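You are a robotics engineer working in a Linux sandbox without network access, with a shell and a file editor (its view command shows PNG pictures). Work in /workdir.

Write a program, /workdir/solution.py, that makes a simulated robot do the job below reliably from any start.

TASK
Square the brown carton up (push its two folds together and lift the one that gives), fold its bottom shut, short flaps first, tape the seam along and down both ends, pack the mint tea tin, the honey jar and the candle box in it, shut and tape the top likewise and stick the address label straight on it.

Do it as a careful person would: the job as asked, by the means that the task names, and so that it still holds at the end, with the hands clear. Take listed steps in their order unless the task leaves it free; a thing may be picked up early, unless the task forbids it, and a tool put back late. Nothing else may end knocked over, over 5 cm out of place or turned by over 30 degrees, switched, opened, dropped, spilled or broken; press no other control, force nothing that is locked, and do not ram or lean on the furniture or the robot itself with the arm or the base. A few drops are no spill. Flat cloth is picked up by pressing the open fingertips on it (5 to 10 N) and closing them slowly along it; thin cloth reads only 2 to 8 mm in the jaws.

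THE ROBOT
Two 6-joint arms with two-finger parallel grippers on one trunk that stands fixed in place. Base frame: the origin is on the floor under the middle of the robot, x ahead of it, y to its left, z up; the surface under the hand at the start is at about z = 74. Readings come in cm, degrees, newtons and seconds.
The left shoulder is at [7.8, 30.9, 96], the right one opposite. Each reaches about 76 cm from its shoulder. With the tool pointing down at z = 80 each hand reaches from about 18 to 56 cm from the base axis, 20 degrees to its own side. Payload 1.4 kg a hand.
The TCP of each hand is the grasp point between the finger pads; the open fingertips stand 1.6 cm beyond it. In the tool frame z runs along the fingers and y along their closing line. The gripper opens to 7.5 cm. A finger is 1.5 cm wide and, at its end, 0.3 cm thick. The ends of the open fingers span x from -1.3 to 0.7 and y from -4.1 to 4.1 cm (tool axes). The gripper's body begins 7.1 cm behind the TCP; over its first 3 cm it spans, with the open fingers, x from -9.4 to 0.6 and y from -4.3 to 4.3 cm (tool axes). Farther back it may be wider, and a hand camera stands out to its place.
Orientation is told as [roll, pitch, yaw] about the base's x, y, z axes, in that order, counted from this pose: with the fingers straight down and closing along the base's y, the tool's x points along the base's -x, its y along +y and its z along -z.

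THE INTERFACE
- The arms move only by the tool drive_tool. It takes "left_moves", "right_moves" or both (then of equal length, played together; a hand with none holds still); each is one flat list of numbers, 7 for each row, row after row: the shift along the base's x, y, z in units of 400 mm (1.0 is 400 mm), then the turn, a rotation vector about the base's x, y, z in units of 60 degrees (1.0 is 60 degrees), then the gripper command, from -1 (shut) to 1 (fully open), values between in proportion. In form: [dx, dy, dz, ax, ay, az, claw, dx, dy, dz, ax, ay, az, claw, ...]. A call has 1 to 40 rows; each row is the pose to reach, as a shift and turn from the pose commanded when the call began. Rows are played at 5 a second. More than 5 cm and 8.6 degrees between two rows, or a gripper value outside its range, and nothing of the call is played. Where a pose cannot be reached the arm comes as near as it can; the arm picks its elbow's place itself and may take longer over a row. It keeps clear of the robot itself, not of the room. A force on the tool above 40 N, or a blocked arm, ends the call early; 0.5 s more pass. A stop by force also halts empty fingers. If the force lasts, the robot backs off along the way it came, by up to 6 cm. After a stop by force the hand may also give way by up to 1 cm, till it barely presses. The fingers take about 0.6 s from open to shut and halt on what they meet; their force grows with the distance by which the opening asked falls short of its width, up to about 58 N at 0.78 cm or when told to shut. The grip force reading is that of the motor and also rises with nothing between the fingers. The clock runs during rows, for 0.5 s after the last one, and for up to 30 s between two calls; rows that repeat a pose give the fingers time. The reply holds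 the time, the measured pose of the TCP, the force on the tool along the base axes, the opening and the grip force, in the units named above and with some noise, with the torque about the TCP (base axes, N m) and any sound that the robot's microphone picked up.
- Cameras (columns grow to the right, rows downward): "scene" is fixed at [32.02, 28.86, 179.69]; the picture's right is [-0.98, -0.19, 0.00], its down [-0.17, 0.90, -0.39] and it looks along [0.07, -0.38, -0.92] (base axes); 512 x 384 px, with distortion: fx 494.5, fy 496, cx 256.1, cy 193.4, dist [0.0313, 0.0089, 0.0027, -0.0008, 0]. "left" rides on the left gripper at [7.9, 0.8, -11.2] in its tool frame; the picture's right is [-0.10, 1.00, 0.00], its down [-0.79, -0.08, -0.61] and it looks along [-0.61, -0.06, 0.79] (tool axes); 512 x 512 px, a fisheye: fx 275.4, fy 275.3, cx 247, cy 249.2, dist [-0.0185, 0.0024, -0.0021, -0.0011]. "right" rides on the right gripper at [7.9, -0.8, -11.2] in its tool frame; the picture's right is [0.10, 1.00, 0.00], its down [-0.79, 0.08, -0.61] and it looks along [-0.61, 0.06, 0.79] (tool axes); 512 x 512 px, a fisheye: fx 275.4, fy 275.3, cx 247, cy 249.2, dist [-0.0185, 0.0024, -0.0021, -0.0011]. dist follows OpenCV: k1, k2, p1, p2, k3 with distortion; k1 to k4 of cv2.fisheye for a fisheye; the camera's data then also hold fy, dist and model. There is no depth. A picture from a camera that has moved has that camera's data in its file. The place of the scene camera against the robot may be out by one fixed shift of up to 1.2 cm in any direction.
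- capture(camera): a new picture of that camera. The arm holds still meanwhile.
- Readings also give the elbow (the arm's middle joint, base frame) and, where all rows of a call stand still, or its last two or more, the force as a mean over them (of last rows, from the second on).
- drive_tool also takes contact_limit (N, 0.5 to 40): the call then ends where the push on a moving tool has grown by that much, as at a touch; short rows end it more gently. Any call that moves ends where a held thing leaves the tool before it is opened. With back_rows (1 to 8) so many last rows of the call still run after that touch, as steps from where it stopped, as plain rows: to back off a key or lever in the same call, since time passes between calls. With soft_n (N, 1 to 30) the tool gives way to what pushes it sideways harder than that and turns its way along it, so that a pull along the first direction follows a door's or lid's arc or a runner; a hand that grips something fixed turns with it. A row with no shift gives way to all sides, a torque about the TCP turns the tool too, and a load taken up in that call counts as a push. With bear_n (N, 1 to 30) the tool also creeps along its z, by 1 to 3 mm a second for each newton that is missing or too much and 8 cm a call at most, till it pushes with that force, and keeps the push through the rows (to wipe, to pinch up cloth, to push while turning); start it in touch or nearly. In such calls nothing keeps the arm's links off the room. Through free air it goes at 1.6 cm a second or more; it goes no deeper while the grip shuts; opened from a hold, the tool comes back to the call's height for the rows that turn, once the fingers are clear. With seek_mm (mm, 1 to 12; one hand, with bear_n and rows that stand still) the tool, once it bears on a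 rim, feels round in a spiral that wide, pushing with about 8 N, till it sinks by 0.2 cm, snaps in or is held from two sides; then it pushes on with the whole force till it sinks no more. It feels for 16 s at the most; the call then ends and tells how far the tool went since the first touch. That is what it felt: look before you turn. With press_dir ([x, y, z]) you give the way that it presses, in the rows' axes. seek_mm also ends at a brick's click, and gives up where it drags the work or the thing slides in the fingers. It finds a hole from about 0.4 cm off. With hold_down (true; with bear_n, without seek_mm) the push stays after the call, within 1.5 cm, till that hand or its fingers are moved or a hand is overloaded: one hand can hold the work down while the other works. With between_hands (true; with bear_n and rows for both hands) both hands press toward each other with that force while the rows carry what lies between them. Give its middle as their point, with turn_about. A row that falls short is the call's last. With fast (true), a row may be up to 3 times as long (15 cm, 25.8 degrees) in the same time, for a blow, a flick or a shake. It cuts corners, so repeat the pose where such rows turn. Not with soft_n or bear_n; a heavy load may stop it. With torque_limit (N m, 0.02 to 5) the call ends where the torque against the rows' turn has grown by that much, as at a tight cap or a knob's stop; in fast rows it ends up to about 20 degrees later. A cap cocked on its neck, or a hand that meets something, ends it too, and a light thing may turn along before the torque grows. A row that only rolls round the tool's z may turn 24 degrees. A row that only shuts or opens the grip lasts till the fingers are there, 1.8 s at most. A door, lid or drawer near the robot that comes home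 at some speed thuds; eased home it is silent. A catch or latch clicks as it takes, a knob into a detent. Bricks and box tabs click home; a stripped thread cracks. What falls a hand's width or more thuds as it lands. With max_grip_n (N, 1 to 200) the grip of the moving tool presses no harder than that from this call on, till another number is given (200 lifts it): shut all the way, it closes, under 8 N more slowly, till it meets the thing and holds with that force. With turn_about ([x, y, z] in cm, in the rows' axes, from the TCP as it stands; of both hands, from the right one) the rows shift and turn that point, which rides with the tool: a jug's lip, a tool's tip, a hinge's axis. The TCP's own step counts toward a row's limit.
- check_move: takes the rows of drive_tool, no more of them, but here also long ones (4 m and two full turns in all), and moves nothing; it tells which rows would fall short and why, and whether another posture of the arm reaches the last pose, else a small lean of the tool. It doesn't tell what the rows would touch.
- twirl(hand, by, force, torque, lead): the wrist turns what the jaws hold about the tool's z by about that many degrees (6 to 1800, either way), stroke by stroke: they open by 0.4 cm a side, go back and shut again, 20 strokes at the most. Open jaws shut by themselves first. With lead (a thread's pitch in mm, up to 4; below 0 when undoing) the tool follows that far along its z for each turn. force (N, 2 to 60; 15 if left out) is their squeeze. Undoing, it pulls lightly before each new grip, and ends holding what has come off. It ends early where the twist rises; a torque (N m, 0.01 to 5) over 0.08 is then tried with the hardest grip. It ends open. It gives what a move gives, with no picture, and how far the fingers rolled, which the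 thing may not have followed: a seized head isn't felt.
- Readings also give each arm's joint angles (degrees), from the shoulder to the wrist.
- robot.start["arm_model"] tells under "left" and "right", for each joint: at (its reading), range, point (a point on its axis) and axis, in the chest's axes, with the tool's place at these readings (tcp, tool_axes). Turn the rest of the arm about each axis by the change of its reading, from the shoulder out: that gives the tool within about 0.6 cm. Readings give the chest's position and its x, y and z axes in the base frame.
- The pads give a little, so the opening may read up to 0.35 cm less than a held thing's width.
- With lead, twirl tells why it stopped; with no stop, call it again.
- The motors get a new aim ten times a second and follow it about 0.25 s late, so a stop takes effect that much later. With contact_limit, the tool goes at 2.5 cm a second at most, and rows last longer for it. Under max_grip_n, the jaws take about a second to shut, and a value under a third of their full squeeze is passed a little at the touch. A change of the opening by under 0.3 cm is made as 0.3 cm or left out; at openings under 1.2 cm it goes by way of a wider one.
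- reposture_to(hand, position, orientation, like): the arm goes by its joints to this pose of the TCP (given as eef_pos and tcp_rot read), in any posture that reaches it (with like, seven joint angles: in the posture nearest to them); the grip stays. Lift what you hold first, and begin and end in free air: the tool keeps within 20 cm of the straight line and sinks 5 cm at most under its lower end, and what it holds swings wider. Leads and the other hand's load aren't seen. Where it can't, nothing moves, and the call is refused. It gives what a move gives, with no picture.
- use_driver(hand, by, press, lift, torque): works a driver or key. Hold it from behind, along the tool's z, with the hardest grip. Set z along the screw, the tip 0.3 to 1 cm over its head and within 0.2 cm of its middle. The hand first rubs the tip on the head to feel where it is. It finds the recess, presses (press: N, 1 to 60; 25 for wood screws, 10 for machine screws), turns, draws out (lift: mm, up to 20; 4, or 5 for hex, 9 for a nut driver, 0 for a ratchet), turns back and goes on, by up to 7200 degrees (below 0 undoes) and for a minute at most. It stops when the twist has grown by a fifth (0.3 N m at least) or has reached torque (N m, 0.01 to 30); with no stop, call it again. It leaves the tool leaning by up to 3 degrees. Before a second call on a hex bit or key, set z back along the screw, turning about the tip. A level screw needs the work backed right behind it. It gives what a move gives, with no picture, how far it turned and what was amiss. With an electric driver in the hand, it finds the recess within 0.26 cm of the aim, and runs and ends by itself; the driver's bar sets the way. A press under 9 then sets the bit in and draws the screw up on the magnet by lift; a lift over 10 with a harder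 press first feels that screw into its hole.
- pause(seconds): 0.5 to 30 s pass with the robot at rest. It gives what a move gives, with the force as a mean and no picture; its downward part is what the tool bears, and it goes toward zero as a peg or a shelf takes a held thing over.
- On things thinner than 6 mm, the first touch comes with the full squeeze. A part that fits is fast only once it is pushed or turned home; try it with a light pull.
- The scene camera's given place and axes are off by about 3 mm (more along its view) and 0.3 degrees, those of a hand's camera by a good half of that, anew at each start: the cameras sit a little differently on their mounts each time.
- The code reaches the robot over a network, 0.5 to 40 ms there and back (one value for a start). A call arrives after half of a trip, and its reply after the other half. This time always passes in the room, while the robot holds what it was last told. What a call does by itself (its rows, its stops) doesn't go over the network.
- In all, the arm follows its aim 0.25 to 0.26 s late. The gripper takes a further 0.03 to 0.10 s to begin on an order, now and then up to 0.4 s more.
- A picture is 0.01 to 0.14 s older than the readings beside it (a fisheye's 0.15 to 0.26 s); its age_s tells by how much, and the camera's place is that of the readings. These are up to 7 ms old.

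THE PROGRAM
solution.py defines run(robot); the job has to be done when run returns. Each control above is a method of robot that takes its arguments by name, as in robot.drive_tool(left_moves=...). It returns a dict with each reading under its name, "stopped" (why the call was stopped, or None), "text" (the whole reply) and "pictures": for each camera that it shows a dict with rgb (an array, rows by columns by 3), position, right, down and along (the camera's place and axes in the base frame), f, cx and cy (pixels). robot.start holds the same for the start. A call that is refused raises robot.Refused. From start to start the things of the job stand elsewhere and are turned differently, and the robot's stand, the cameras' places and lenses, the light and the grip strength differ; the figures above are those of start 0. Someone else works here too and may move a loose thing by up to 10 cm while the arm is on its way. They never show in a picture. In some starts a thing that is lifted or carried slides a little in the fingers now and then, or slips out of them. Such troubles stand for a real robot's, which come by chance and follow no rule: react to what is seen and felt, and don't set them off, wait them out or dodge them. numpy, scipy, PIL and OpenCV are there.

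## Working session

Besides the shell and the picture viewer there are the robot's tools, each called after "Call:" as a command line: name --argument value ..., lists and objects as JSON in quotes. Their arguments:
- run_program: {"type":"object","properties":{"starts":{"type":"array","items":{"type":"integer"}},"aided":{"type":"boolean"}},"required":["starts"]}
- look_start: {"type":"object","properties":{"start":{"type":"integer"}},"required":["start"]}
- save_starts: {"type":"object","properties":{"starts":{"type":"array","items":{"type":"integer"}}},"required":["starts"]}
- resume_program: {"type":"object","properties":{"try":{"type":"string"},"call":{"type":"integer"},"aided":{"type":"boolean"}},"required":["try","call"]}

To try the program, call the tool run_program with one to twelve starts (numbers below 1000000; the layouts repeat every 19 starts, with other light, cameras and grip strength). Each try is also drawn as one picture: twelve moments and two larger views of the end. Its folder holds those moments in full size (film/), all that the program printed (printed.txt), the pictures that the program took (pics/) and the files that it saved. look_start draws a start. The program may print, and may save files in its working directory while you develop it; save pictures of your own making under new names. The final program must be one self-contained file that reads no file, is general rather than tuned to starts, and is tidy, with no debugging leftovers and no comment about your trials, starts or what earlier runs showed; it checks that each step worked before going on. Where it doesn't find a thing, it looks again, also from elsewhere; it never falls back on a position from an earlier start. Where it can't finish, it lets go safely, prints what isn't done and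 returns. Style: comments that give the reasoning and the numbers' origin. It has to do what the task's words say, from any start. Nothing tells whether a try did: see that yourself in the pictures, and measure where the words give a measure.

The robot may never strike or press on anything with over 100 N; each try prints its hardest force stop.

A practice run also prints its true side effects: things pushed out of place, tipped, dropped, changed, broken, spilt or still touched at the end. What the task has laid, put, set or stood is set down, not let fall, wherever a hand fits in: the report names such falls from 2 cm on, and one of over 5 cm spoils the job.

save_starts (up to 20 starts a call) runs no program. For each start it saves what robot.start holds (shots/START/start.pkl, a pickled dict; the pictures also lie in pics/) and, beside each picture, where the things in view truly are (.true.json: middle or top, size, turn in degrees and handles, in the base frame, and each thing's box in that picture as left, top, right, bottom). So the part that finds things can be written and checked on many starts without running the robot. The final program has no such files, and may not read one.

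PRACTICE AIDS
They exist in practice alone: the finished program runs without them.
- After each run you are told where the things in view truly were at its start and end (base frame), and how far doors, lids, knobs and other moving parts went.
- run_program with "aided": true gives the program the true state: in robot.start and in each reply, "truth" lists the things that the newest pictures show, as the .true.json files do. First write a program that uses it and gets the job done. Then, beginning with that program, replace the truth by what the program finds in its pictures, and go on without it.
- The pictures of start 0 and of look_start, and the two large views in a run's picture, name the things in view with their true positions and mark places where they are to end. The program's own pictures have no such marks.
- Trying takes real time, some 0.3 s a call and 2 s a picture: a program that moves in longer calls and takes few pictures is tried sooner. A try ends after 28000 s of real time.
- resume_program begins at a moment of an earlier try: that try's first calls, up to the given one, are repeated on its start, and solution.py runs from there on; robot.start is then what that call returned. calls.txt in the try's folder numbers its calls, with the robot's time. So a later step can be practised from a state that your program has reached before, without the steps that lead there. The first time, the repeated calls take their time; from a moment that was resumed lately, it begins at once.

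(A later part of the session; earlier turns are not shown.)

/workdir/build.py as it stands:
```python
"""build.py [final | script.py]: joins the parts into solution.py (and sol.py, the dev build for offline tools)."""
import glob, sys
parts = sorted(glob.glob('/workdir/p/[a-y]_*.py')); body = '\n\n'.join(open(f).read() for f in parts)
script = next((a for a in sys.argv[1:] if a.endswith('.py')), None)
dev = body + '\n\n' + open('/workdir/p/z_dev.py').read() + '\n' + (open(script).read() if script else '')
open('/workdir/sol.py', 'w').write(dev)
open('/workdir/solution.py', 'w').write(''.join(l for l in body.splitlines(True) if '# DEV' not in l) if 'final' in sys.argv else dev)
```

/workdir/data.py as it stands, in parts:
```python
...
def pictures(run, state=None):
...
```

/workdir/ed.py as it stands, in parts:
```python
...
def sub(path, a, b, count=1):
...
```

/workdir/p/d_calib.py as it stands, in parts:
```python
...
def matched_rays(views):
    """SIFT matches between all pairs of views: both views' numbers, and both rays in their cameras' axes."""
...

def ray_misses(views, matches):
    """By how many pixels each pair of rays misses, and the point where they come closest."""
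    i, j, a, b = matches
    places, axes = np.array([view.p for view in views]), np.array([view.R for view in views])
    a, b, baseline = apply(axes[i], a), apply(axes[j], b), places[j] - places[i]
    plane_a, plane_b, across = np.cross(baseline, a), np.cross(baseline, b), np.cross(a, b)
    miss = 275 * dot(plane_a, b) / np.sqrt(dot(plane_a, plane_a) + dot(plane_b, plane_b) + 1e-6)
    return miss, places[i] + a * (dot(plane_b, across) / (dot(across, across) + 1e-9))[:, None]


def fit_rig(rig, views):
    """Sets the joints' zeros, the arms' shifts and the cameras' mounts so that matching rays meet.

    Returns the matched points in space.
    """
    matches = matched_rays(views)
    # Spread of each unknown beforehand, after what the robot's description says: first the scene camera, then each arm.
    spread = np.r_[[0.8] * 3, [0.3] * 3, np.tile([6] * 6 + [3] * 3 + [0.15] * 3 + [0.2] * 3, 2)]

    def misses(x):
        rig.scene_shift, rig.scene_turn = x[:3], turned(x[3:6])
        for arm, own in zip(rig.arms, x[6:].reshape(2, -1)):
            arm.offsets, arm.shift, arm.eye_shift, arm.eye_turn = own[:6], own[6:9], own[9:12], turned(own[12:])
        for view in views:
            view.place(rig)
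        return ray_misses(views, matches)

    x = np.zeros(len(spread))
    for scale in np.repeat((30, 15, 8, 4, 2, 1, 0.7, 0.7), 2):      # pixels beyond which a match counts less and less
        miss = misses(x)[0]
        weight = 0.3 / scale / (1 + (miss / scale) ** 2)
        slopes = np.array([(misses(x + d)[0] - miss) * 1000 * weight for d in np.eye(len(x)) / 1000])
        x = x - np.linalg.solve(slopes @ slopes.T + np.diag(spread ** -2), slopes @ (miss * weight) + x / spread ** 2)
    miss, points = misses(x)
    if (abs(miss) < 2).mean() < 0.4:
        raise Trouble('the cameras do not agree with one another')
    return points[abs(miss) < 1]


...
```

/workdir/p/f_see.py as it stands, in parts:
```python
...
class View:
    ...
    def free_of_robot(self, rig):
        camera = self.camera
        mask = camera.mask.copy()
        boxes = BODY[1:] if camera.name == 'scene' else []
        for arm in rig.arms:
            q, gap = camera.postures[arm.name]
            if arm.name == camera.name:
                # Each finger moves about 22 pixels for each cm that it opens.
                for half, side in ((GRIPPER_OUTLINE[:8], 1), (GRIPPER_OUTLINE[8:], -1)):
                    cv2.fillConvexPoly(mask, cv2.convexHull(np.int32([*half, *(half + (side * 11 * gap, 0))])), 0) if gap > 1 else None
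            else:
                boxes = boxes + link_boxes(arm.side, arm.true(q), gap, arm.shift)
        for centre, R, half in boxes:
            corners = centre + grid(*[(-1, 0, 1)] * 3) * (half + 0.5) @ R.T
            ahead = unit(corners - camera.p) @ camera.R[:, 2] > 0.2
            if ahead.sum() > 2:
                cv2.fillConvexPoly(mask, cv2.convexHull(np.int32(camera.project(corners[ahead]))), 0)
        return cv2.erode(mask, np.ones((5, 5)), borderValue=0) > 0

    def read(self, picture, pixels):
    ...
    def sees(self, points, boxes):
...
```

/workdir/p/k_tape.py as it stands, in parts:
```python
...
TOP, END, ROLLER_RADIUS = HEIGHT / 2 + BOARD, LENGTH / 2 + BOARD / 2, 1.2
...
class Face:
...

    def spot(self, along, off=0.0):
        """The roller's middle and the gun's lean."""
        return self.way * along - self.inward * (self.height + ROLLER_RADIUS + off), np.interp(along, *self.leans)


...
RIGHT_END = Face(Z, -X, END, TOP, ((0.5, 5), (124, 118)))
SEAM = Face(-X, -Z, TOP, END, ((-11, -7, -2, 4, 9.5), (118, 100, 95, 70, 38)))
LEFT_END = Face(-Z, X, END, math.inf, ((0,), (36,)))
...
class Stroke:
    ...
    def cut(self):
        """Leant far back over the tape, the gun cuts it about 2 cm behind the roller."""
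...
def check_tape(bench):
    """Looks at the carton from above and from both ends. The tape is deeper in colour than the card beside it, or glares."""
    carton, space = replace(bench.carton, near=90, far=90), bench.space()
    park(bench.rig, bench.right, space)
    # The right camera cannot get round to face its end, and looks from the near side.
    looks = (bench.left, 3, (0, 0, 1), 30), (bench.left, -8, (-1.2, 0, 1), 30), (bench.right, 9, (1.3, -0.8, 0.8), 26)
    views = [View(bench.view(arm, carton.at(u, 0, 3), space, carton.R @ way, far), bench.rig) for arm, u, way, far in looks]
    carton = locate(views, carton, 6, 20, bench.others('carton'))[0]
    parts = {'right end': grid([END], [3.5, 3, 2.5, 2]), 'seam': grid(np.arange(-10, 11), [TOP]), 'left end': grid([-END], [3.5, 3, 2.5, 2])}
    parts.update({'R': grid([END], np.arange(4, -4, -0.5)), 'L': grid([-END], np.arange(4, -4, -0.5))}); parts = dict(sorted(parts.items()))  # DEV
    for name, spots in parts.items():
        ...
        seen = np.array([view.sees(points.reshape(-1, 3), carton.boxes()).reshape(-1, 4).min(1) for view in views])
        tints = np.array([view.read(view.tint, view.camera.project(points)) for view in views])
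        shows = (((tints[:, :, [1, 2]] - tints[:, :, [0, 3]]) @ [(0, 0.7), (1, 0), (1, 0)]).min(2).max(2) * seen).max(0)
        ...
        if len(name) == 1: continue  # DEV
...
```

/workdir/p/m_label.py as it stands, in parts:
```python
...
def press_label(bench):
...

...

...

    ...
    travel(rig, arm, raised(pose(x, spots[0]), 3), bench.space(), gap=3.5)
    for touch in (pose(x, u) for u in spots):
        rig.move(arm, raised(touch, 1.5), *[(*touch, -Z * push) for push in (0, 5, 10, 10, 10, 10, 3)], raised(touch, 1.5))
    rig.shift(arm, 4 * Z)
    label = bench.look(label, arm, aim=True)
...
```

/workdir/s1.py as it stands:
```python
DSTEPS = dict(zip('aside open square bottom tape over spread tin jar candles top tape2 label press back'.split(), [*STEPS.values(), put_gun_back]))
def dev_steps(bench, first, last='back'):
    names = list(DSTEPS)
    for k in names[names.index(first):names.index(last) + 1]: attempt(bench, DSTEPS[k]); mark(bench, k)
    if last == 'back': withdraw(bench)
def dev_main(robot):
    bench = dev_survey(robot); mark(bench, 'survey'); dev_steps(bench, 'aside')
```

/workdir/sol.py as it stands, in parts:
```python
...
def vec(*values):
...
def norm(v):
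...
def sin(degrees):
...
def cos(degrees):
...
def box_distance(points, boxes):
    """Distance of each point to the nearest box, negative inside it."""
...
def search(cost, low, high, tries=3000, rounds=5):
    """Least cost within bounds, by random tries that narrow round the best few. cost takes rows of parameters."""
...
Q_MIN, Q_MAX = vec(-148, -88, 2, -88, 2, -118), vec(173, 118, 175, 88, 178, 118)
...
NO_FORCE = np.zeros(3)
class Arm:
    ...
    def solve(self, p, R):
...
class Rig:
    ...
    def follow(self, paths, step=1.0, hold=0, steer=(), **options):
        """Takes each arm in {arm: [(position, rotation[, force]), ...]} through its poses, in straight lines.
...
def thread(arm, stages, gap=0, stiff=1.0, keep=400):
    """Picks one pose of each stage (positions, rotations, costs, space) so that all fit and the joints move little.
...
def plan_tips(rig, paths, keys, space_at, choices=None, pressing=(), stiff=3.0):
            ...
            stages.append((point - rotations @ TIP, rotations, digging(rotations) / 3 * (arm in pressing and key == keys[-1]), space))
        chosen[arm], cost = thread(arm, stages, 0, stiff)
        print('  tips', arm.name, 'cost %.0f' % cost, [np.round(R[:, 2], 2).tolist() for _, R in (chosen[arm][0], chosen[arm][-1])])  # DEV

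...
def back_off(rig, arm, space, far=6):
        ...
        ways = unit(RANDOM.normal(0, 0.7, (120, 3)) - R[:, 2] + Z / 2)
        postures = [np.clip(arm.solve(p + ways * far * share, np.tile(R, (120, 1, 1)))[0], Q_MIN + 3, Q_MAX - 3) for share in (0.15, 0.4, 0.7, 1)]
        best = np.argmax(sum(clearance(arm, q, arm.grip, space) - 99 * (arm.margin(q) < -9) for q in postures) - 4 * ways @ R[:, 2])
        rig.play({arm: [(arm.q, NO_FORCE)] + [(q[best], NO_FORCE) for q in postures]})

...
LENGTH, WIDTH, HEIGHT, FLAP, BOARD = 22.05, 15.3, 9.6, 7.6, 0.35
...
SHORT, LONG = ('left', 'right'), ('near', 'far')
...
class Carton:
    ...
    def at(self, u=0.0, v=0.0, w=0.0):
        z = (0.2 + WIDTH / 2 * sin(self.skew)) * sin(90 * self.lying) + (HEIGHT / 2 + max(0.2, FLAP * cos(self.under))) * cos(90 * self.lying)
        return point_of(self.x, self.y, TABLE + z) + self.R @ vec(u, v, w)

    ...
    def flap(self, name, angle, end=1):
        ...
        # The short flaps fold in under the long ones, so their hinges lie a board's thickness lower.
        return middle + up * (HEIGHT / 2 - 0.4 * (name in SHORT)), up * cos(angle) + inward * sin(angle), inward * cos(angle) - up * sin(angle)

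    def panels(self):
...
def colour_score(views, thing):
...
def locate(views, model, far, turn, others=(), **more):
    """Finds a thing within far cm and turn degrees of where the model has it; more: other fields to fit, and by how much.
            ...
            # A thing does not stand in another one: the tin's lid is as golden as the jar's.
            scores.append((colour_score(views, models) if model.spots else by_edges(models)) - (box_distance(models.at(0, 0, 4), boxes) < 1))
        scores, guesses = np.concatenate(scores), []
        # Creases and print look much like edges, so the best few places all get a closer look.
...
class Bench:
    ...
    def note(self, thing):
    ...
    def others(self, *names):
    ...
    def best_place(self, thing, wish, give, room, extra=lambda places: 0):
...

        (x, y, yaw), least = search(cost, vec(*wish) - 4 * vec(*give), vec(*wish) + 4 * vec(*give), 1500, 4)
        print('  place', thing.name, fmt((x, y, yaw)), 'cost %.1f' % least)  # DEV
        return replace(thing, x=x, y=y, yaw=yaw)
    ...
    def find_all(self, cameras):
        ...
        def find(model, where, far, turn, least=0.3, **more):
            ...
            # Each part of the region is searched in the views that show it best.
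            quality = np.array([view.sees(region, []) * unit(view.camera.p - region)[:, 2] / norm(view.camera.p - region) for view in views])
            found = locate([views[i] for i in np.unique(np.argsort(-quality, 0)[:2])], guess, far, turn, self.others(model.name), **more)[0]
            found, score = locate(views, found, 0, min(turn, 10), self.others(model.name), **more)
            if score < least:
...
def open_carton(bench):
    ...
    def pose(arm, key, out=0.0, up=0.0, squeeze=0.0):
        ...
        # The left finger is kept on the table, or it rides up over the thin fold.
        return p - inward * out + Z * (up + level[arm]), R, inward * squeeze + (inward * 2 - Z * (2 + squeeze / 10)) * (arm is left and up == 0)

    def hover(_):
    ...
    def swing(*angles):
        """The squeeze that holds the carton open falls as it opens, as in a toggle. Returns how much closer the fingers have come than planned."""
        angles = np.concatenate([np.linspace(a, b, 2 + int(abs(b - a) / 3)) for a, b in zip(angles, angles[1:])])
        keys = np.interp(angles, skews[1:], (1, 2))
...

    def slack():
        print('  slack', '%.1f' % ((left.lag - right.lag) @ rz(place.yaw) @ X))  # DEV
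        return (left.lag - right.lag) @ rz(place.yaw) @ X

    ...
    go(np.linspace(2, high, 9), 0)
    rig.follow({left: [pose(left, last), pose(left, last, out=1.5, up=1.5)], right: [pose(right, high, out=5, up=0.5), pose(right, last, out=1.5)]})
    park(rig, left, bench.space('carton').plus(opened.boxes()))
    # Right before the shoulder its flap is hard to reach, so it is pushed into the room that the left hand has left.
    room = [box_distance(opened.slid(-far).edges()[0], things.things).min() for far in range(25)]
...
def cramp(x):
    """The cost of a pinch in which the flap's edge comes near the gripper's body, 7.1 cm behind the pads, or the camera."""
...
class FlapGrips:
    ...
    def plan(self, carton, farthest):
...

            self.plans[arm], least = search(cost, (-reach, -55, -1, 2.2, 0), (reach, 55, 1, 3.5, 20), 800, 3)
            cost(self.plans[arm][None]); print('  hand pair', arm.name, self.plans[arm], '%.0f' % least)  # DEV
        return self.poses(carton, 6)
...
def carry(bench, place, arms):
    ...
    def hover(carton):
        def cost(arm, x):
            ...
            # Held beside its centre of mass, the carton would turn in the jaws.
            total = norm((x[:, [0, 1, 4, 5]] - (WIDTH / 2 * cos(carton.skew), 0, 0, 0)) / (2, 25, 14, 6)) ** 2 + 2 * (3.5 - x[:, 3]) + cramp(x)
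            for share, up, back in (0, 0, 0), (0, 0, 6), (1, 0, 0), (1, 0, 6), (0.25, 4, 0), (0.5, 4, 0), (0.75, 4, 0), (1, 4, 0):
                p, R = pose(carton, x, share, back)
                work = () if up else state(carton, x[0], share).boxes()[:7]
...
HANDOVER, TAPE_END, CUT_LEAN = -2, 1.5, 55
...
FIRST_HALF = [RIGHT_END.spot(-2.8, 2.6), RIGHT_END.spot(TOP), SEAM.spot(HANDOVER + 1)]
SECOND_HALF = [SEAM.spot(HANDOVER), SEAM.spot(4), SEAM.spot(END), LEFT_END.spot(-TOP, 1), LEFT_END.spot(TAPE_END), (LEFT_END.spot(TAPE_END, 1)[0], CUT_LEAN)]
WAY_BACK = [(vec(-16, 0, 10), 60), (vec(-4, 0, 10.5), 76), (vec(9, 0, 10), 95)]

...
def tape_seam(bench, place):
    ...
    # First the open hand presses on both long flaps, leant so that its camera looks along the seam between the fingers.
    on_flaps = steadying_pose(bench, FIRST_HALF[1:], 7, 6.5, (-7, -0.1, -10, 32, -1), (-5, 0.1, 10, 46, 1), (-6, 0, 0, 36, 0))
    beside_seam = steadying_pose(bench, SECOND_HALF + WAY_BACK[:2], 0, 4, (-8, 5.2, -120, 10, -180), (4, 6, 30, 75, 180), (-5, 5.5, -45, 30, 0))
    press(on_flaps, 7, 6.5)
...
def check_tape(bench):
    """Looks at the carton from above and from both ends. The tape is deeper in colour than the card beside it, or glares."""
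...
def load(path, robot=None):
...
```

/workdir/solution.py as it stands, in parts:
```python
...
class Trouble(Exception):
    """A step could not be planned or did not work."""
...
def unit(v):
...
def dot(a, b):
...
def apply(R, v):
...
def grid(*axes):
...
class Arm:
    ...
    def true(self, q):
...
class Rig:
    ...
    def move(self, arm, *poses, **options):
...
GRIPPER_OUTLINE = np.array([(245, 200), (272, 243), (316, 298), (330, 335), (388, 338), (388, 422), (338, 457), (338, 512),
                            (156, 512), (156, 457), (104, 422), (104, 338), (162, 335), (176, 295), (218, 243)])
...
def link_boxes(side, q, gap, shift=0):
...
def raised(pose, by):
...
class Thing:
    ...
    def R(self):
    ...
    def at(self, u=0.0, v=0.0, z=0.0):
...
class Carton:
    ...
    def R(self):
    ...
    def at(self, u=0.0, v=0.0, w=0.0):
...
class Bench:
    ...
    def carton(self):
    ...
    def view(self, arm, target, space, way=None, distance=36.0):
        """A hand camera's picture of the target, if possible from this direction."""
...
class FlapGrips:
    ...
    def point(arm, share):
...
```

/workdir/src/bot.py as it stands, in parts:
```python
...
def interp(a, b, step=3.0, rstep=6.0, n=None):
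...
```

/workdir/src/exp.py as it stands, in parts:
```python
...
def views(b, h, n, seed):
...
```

```bash
cd /workdir && cat > /tmp/e.py <<'EOF'
from ed import *
cut('k_tape.py', "    parts = {'right end': grid([END]", "        tints = np.array([view.read", """    parts = (('left end', LEFT_END, np.linspace(-3.5, -2, 4)), ('right end', RIGHT_END, np.linspace(2, 3.5, 4)),
             ('seam', SEAM, np.arange(-10, 11)))
    parts = (('L', LEFT_END, np.arange(-4, 4, 0.5)), ('R', RIGHT_END, np.arange(4, -4, -0.5)), *parts)  # DEV
    for name, face, spots in parts:
        points = carton.at() + np.array([[face.point(along) + v * Y for v in (-4.5, -0.8, 0.8, 4.5)] for along in spots]) @ carton.R.T
        seen = np.array([view.sees(points.reshape(-1, 3), carton.boxes()).reshape(-1, 4).min(1) for view in views])
        # Seen edge on, a face cannot be told from what lies behind it.
        seen *= [unit(points[:, 1] - view.camera.p) @ carton.R @ face.inward > 0.15 for view in views]
""")
sub('k_tape.py', '''    def spot(self, along, off=0.0):
        """The roller's middle and the gun's lean."""
        return self.way * along - self.inward * (self.height + ROLLER_RADIUS + off), np.interp(along, *self.leans)
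''', '''    def point(self, along):
        return self.way * along - self.inward * self.height

    def spot(self, along, off=0.0):
        """The roller's middle and the gun's lean."""
        return self.point(along) - self.inward * (ROLLER_RADIUS + off), np.interp(along, *self.leans)
''')
sub('m_label.py', """    for touch in (pose(x, u) for u in spots):
        rig.move(arm, raised(touch, 1.5), *[(*touch, -Z * push) for push in (0, 5, 10, 10, 10, 10, 3)], raised(touch, 1.5))
""", """    # The push grows slowly, so that the fingers land softly even where the top lies a little lower than it is taken to.
    pushes = (0, 0.7, 1.5, 2.5, 4, 6, 8, 10, 10, 10, 10, 4)
    for touch in (pose(x, u) for u in spots):
        rig.move(arm, raised(touch, 1.5), *[(*touch, -Z * push) for push in pushes], raised(touch, 1.5))
""")
sub('f_see.py', """            if arm.name == camera.name:
                # Each finger moves about 22 pixels for each cm that it opens.
                for half, side in ((GRIPPER_OUTLINE[:8], 1), (GRIPPER_OUTLINE[8:], -1)):
                    cv2.fillConvexPoly(mask, cv2.convexHull(np.int32([*half, *(half + (side * 11 * gap, 0))])), 0) if gap > 1 else None
            else:
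                boxes = boxes + link_boxes(arm.side, arm.true(q), gap, arm.shift)
""", """            if arm.name != camera.name:
                boxes = boxes + link_boxes(arm.side, arm.true(q), gap, arm.shift)
            elif gap > 1:
                # Each finger moves about 22 pixels for each cm that it opens.
                for half, side in ((GRIPPER_OUTLINE[:8], 1), (GRIPPER_OUTLINE[8:], -1)):
                    cv2.fillConvexPoly(mask, cv2.convexHull(np.int32([*half, *(half + (side * 11 * gap, 0))])), 0)
""")
cut('d_calib.py', "def ray_misses(views, matches):", "    matches = matched_rays(views)", '''def ray_misses(views, matches):
    """By how many pixels each pair of rays misses; a hand camera has 275 pixels to the radian."""
    i, j, a, b = matches
    places, axes = np.array([view.p for view in views]), np.array([view.R for view in views])
    a, b, baseline = apply(axes[i], a), apply(axes[j], b), places[j] - places[i]
    plane_a, plane_b = np.cross(baseline, a), np.cross(baseline, b)
    return 275 * dot(plane_a, b) / np.sqrt(dot(plane_a, plane_a) + dot(plane_b, plane_b) + 1e-6)


def fit_rig(rig, views):
    """Sets the joints' zeros, the arms' shifts and the cameras' mounts so that matching rays meet."""
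''')
sub('d_calib.py', "miss = misses(x)[0]", "miss = misses(x)")
sub('d_calib.py', "(misses(x + d)[0] - miss)", "(misses(x + d) - miss)")
sub('d_calib.py', """    miss, points = misses(x)
    if (abs(miss) < 2).mean() < 0.4:
        raise Trouble('the cameras do not agree with one another')
    return points[abs(miss) < 1]
""", """    if (abs(misses(x)) < 2).mean() < 0.4:
        raise Trouble('the cameras do not agree with one another')
""")
EOF
PYTHONPATH=. python3 /tmp/e.py && cat > lint.py <<'EOF'
import ast, re, sys, collections, symtable, builtins
src = open('solution.py').read(); tree = ast.parse(src)
words = collections.Counter(n.id for n in ast.walk(tree) if isinstance(n, ast.Name) and isinstance(n.ctx, ast.Load)) + collections.Counter(n.attr for n in ast.walk(tree) if isinstance(n, ast.Attribute) and isinstance(n.ctx, ast.Load))
for n in ast.walk(tree):
    if isinstance(n, (ast.FunctionDef, ast.ClassDef)) and not words[n.name] and n.name not in ('run', '__init__'): print('unused def', n.name)
    if isinstance(n, ast.Attribute) and isinstance(n.ctx, ast.Store) and not words[n.attr]: print('unused attr', n.attr, n.lineno)
    if isinstance(n, ast.FunctionDef):
        loads = {m.id for m in ast.walk(n) if isinstance(m, ast.Name) and isinstance(m.ctx, ast.Load)}
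        for name in {m.id for m in ast.walk(n) if isinstance(m, ast.Name) and isinstance(m.ctx, ast.Store)} | {a.arg for a in n.args.args + n.args.kwonlyargs}:
            if name not in loads and name not in ('_', 'self'): print('unused local', n.name, name)
top = symtable.symtable(src, 's', 'exec'); names = {s.get_name() for s in top.get_symbols() if s.is_assigned() or s.is_imported()}
print('unused globals', [k for k in names if not words[k] and k != 'run'])
def walk(t):
    for s in t.get_symbols():
        if s.is_global() and s.get_name() not in names and not hasattr(builtins, s.get_name()): print('undefined', t.get_name(), s.get_name())
    for c in t.get_children(): walk(c)
walk(top)
L = [len(l) for l in src.split('\n')]; print(len(L), 'lines', len(src), 'bytes; >120:', sum(l > 120 for l in L), '>140:', sum(l > 140 for l in L), '>150:', sum(l > 150 for l in L), max(L))
print([(i + 1, l.strip()[:60]) for i, l in enumerate(src.split('\n')) if 'print(' in l])
EOF
python3 build.py final && python3 lint.py; awk 'length>140{print FNR": "$0}' solution.py | cut -c1-60; python3 build.py s1.py
```

```text
unused local plan_tips cost
unused local best_place least
unused local plan least
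unused globals []
2694 lines 134333 bytes; >120: 126 >140: 11 >150: 1 157
[(2682, "print(f'Nothing is done: {trouble}.')"), (2690, 'print(f\'Not done: {", ".join(list(steps)[number:])}. Reason:')]
801:         postures = [np.clip(arm.solve(p + ways * far * 
1040:         z = (0.2 + WIDTH / 2 * sin(self.skew)) * sin(9
1060:         return middle + up * (HEIGHT / 2 - 0.4 * (name
1218:             scores.append((colour_score(views, models)
1391:             quality = np.array([view.sees(region, []) 
1611:         return p - inward * out + Z * (up + level[arm]
1621:         """The squeeze that holds the carton open fall
1657:     rig.follow({left: [pose(left, last), pose(left, la
1875:             total = norm((x[:, [0, 1, 4, 5]] - (WIDTH 
2137: SECOND_HALF = [SEAM.spot(HANDOVER), SEAM.spot(4), SEAM
2313:     beside_seam = steadying_pose(bench, SECOND_HALF + 
```

```bash
cd /workdir && cat > /tmp/e.py <<'EOF'
from ed import *
sub('c_plan.py', "chosen[arm], cost = thread(arm, stages, 0, stiff)\n        print('  tips', arm.name, 'cost %.0f' % cost,", "chosen[arm], _ = thread(arm, stages, 0, stiff)\n        print('  tips', arm.name, 'cost %.0f' % _,")
sub('g_bench.py', "(x, y, yaw), least = search(cost, vec(*wish)", "(x, y, yaw), _ = search(cost, vec(*wish)")
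sub('g_bench.py', "'cost %.1f' % least", "'cost %.1f' % _")
sub('i_square.py', "self.plans[arm], least = search", "self.plans[arm], _ = search")
sub('i_square.py', "self.plans[arm], '%.0f' % least", "self.plans[arm], '%.0f' % _")
sub('c_plan.py', """        postures = [np.clip(arm.solve(p + ways * far * share, np.tile(R, (120, 1, 1)))[0], Q_MIN + 3, Q_MAX - 3) for share in (0.15, 0.4, 0.7, 1)]
""", """        postures = [np.clip(arm.solve(p + ways * far * share, np.tile(R, (120, 1, 1)))[0], Q_MIN + 3, Q_MAX - 3)
                    for share in (0.15, 0.4, 0.7, 1)]
""")
sub('e_things.py', """        z = (0.2 + WIDTH / 2 * sin(self.skew)) * sin(90 * self.lying) + (HEIGHT / 2 + max(0.2, FLAP * cos(self.under))) * cos(90 * self.lying)
""", """        on_wall, on_end = 0.2 + WIDTH / 2 * sin(self.skew), HEIGHT / 2 + max(0.2, FLAP * cos(self.under))
        z = on_wall * sin(90 * self.lying) + on_end * cos(90 * self.lying)
""")
sub('e_things.py', """        return middle + up * (HEIGHT / 2 - 0.4 * (name in SHORT)), up * cos(angle) + inward * sin(angle), inward * cos(angle) - up * sin(angle)
""", """        hinge = middle + up * (HEIGHT / 2 - 0.4 * (name in SHORT))
        return hinge, up * cos(angle) + inward * sin(angle), inward * cos(angle) - up * sin(angle)
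""")
sub('f_see.py', """            scores.append((colour_score(views, models) if model.spots else by_edges(models)) - (box_distance(models.at(0, 0, 4), boxes) < 1))
""", """            taken = box_distance(models.at(0, 0, 4), boxes) < 1
            scores.append((colour_score(views, models) if model.spots else by_edges(models)) - taken)
""")
sub('g_bench.py', """            quality = np.array([view.sees(region, []) * unit(view.camera.p - region)[:, 2] / norm(view.camera.p - region) for view in views])
            found = locate([views[i] for i in np.unique(np.argsort(-quality, 0)[:2])], guess, far, turn, self.others(model.name), **more)[0]
""", """            sights = np.array([view.camera.p - region for view in views])
            quality = [view.sees(region, []) for view in views] * unit(sights)[..., 2] / norm(sights)
            best = [views[i] for i in np.unique(np.argsort(-quality, 0)[:2])]
            found = locate(best, guess, far, turn, self.others(model.name), **more)[0]
""")
sub('i_square.py', """        return p - inward * out + Z * (up + level[arm]), R, inward * squeeze + (inward * 2 - Z * (2 + squeeze / 10)) * (arm is left and up == 0)
""", """        bearing = inward * 2 - Z * (2 + squeeze / 10) if arm is left and up == 0 else NO_FORCE
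        return p - inward * out + Z * (up + level[arm]), R, inward * squeeze + bearing
""")
sub('i_square.py', '''        """The squeeze that holds the carton open falls as it opens, as in a toggle. Returns how much closer the fingers have come than planned."""
''', '''        """The squeeze that holds the carton open falls as it opens, as in a toggle."""
''')
sub('i_square.py', '''    def slack():
''', '''    def slack():
        """How much closer the fingers have come than planned."""
''')
sub('i_square.py', """    rig.follow({left: [pose(left, last), pose(left, last, out=1.5, up=1.5)], right: [pose(right, high, out=5, up=0.5), pose(right, last, out=1.5)]})
""", """    rig.follow({left: [pose(left, last), pose(left, last, out=1.5, up=1.5)],
                right: [pose(right, high, out=5, up=0.5), pose(right, last, out=1.5)]})
""")
sub('i_square.py', """ / (2, 25, 14, 6)) ** 2 + 2 * (3.5 - x[:, 3]) + cramp(x)
""", """ / (2, 25, 14, 6)) ** 2
            total += 2 * (3.5 - x[:, 3]) + cramp(x)
""")
sub('k_tape.py', "LEFT_END.spot(TAPE_END), (LEFT_END.spot(TAPE_END, 1)[0], CUT_LEAN)]", "LEFT_END.spot(TAPE_END),\n               (LEFT_END.spot(TAPE_END, 1)[0], CUT_LEAN)]")
sub('k_tape.py', "FIRST_HALF[1:], 7, 6.5, (-7, -0.1, -10, 32, -1), (-5, 0.1, 10, 46, 1), (-6, 0, 0, 36, 0))", "FIRST_HALF[1:], gap=7, above=6.5,\n                              low=(-7, -0.1, -10, 32, -1), high=(-5, 0.1, 10, 46, 1), wish=(-6, 0, 0, 36, 0))")
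sub('k_tape.py', "WAY_BACK[:2], 0, 4, (-8, 5.2, -120, 10, -180), (4, 6, 30, 75, 180), (-5, 5.5, -45, 30, 0))", "WAY_BACK[:2], gap=0, above=4,\n                                 low=(-8, 5.2, -120, 10, -180), high=(4, 6, 30, 75, 180), wish=(-5, 5.5, -45, 30, 0))")
EOF
PYTHONPATH=. python3 /tmp/e.py && python3 build.py final && python3 lint.py && python3 build.py s1.py && cat t2.py | head -30 && (timeout 300 python3 t2.py 3 2>&1 | tail -5 | cut -c1-300) && cat > q8.py <<'EOF'
from data import *
import re
d = 'runs/130_start1006'
bench = load(d + '/state_survey.pkl')[0]; cams = list(pictures(d[5:]).values())
import sol
sol.park = lambda *a: None
for n in 778, 800, 1035, 1786:
    i = max(k for k, c in enumerate(cams) if c.n <= n + 1); own = iter(cams[i - 2:i + 1])
    bench.note(next(c.found for c in cams[i::-1] if getattr(c, 'found', None) is not None and c.found.name == 'carton'))
    bench.view = lambda *a: next(own)
    try: check_tape(bench); print('ok')
    except Trouble as t: print(t)
EOF
python3 q8.py
```

```text
unused globals []
2707 lines 134688 bytes; >120: 113 >140: 0 >150: 0 139
[(2695, "print(f'Nothing is done: {trouble}.')"), (2703, 'print(f\'Not done: {", ".join(list(steps)[number:])}. Reason:')]
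from dry import *
import copy, re, traceback
sol.check_tape = lambda b: b.note(replace(b.carton, taped=True)); sol.View = lambda *a: None; sol.sight_gun = lambda v, c, f: c; Dev.pics.append(Dev); sol.flaps_text = lambda: ''; sol.flap_angle = lambda v, c, n, a, b: (getattr(c, n), 1); Obey.pause = lambda s, **k: None
ims = []; V = '-v' in sys.argv; last = next((a for a in sys.argv[1:] if a in DSTEPS), 'back')
for n in [int(a) for a in sys.argv[1:] if a.isdigit()]:
    b = bench_of(n); t0 = time.process_time(); b0 = copy.copy(b); b0.things = dict(b.things); shown = []; out = io.StringIO()
    def mk(b, k):
        print('MARK', k, '%.0f' % (time.process_time() - t0))
        if k in ('open', 'square', 'spread'): shown.append(([b.things['tape gun'], b.carton], {'open': (255, 0, 0), 'square': (0, 0, 255), 'spread': (0, 140, 0)}[k]))
    sol.mark = mk
    with contextlib.redirect_stdout(out):
        try: dev_steps(b, 'aside', last)
        except Trouble as e: print('!!', e, [f.name for f in traceback.extract_tb(e.__traceback__)][2:])
    L = out.getvalue().splitlines()
    if V: print('\n'.join(l for l in L if 'FLAPS' not in l and 'roller' not in l))
    else:
        s = ''; cur = {}
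        for l in L:
            if l.startswith('  tips'): w = l.split(); cur[w[1]] = w[3]
            elif l.startswith('  place'): s += ' @' + ','.join(x.split('.')[0] for x in l.split()[-5:-2]) + '(%.0f)' % float(l.split()[-1])
            elif re.search(r' (hand|pack|label) .*\] ', l): s += ' ' + l.split()[-1]
            elif l.startswith('MARK'): s += (' ' + '/'.join(cur.values()) if cur else '') + ' ' + l.split()[1][:4] + '|'; cur = {}
            elif l.strip().startswith('!!'): s += ' ' + l
        print(n, '%.0fs' % (time.process_time() - t0), s, flush=True)
    ims.append(plan_view(b0, shown, 2))
show(ims, 4)
3 51s  @40,-25,-95(1) @34,-58,10(4) asid| @40,-25,-95(1) 11/4 open| @38,-21,-56(0) 9 10 7 12 5 squa| @38,-21,-55(0) @38,-20,-56(0) 4 3/2 bott| @38,-21,-56(0) 0 1 tape| @38,-21,-55(0) 0 @35,-16,-58(12) 3 over| @36,-16,-57(12) 1/2 spre| @36,-16,-57(12) @37,-22,-56(0) 22 28 1 1 1 tin| @35,-16,-56(6) @3
  TAPE L 0 0 0 0 0 0 0 0 0 0 0 0 0 0 0 0 [0. 1. 0.]
  TAPE R 24 21 21 20 21 20 19 21 21 20 13 1 0 0 0 0 [0. 0. 1.]
  TAPE left end 0 0 0 0 [0. 1. 0.]
the carton's left end is not taped
  TAPE L 0 0 0 0 0 0 0 0 0 0 1 0 0 0 0 0 [0. 1. 0.]
  TAPE R 9 7 0 2 9 8 4 0 0 5 6 7 9 15 18 14 [0. 0. 1.]
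  TAPE left end 0 0 0 0 [0. 1. 0.]
the carton's left end is not taped
  TAPE L 75 73 73 73 75 74 75 75 74 71 48 7 0 1 0 0 [0. 1. 0.]
  TAPE R 27 27 30 29 29 29 30 34 33 40 31 9 1 0 0 0 [0. 0. 1.]
  TAPE left end 73 73 73 75 [0. 1. 0.]
  TAPE right end 29 29 30 27 [0. 0. 1.]
  TAPE seam 66 74 73 75 75 75 74 73 72 72 71 71 72 71 70 70 71 70 68 67 65 [1. 1. 1.]
ok
  TAPE L 76 73 72 74 74 71 70 71 68 71 69 68 67 65 65 64 [0. 1. 0.]
  TAPE R 25 0 54 62 62 64 61 65 61 66 67 68 71 66 66 67 [0. 0. 1.]
  TAPE left end 73 72 74 74 [0. 1. 0.]
  TAPE right end 62 62 54 0 [0. 0. 1.]
  TAPE seam 64 73 74 73 74 74 76 73 72 73 73 73 72 71 70 71 69 70 69 65 67 [1. 1. 1.]
ok
```

```bash
cd /workdir && cat > /tmp/e.py <<'EOF'
from ed import *
sub('k_tape.py', "np.linspace(-3.5, -2, 4)), ('right end', RIGHT_END, np.linspace(2, 3.5, 4))", "np.linspace(-3, -1.5, 4)), ('right end', RIGHT_END, np.linspace(1.5, 3, 4))")
EOF
PYTHONPATH=. python3 /tmp/e.py && python3 build.py s1.py && python3 -c "import ast;ast.parse(open('solution.py').read())"
```

```text
(no output)
```

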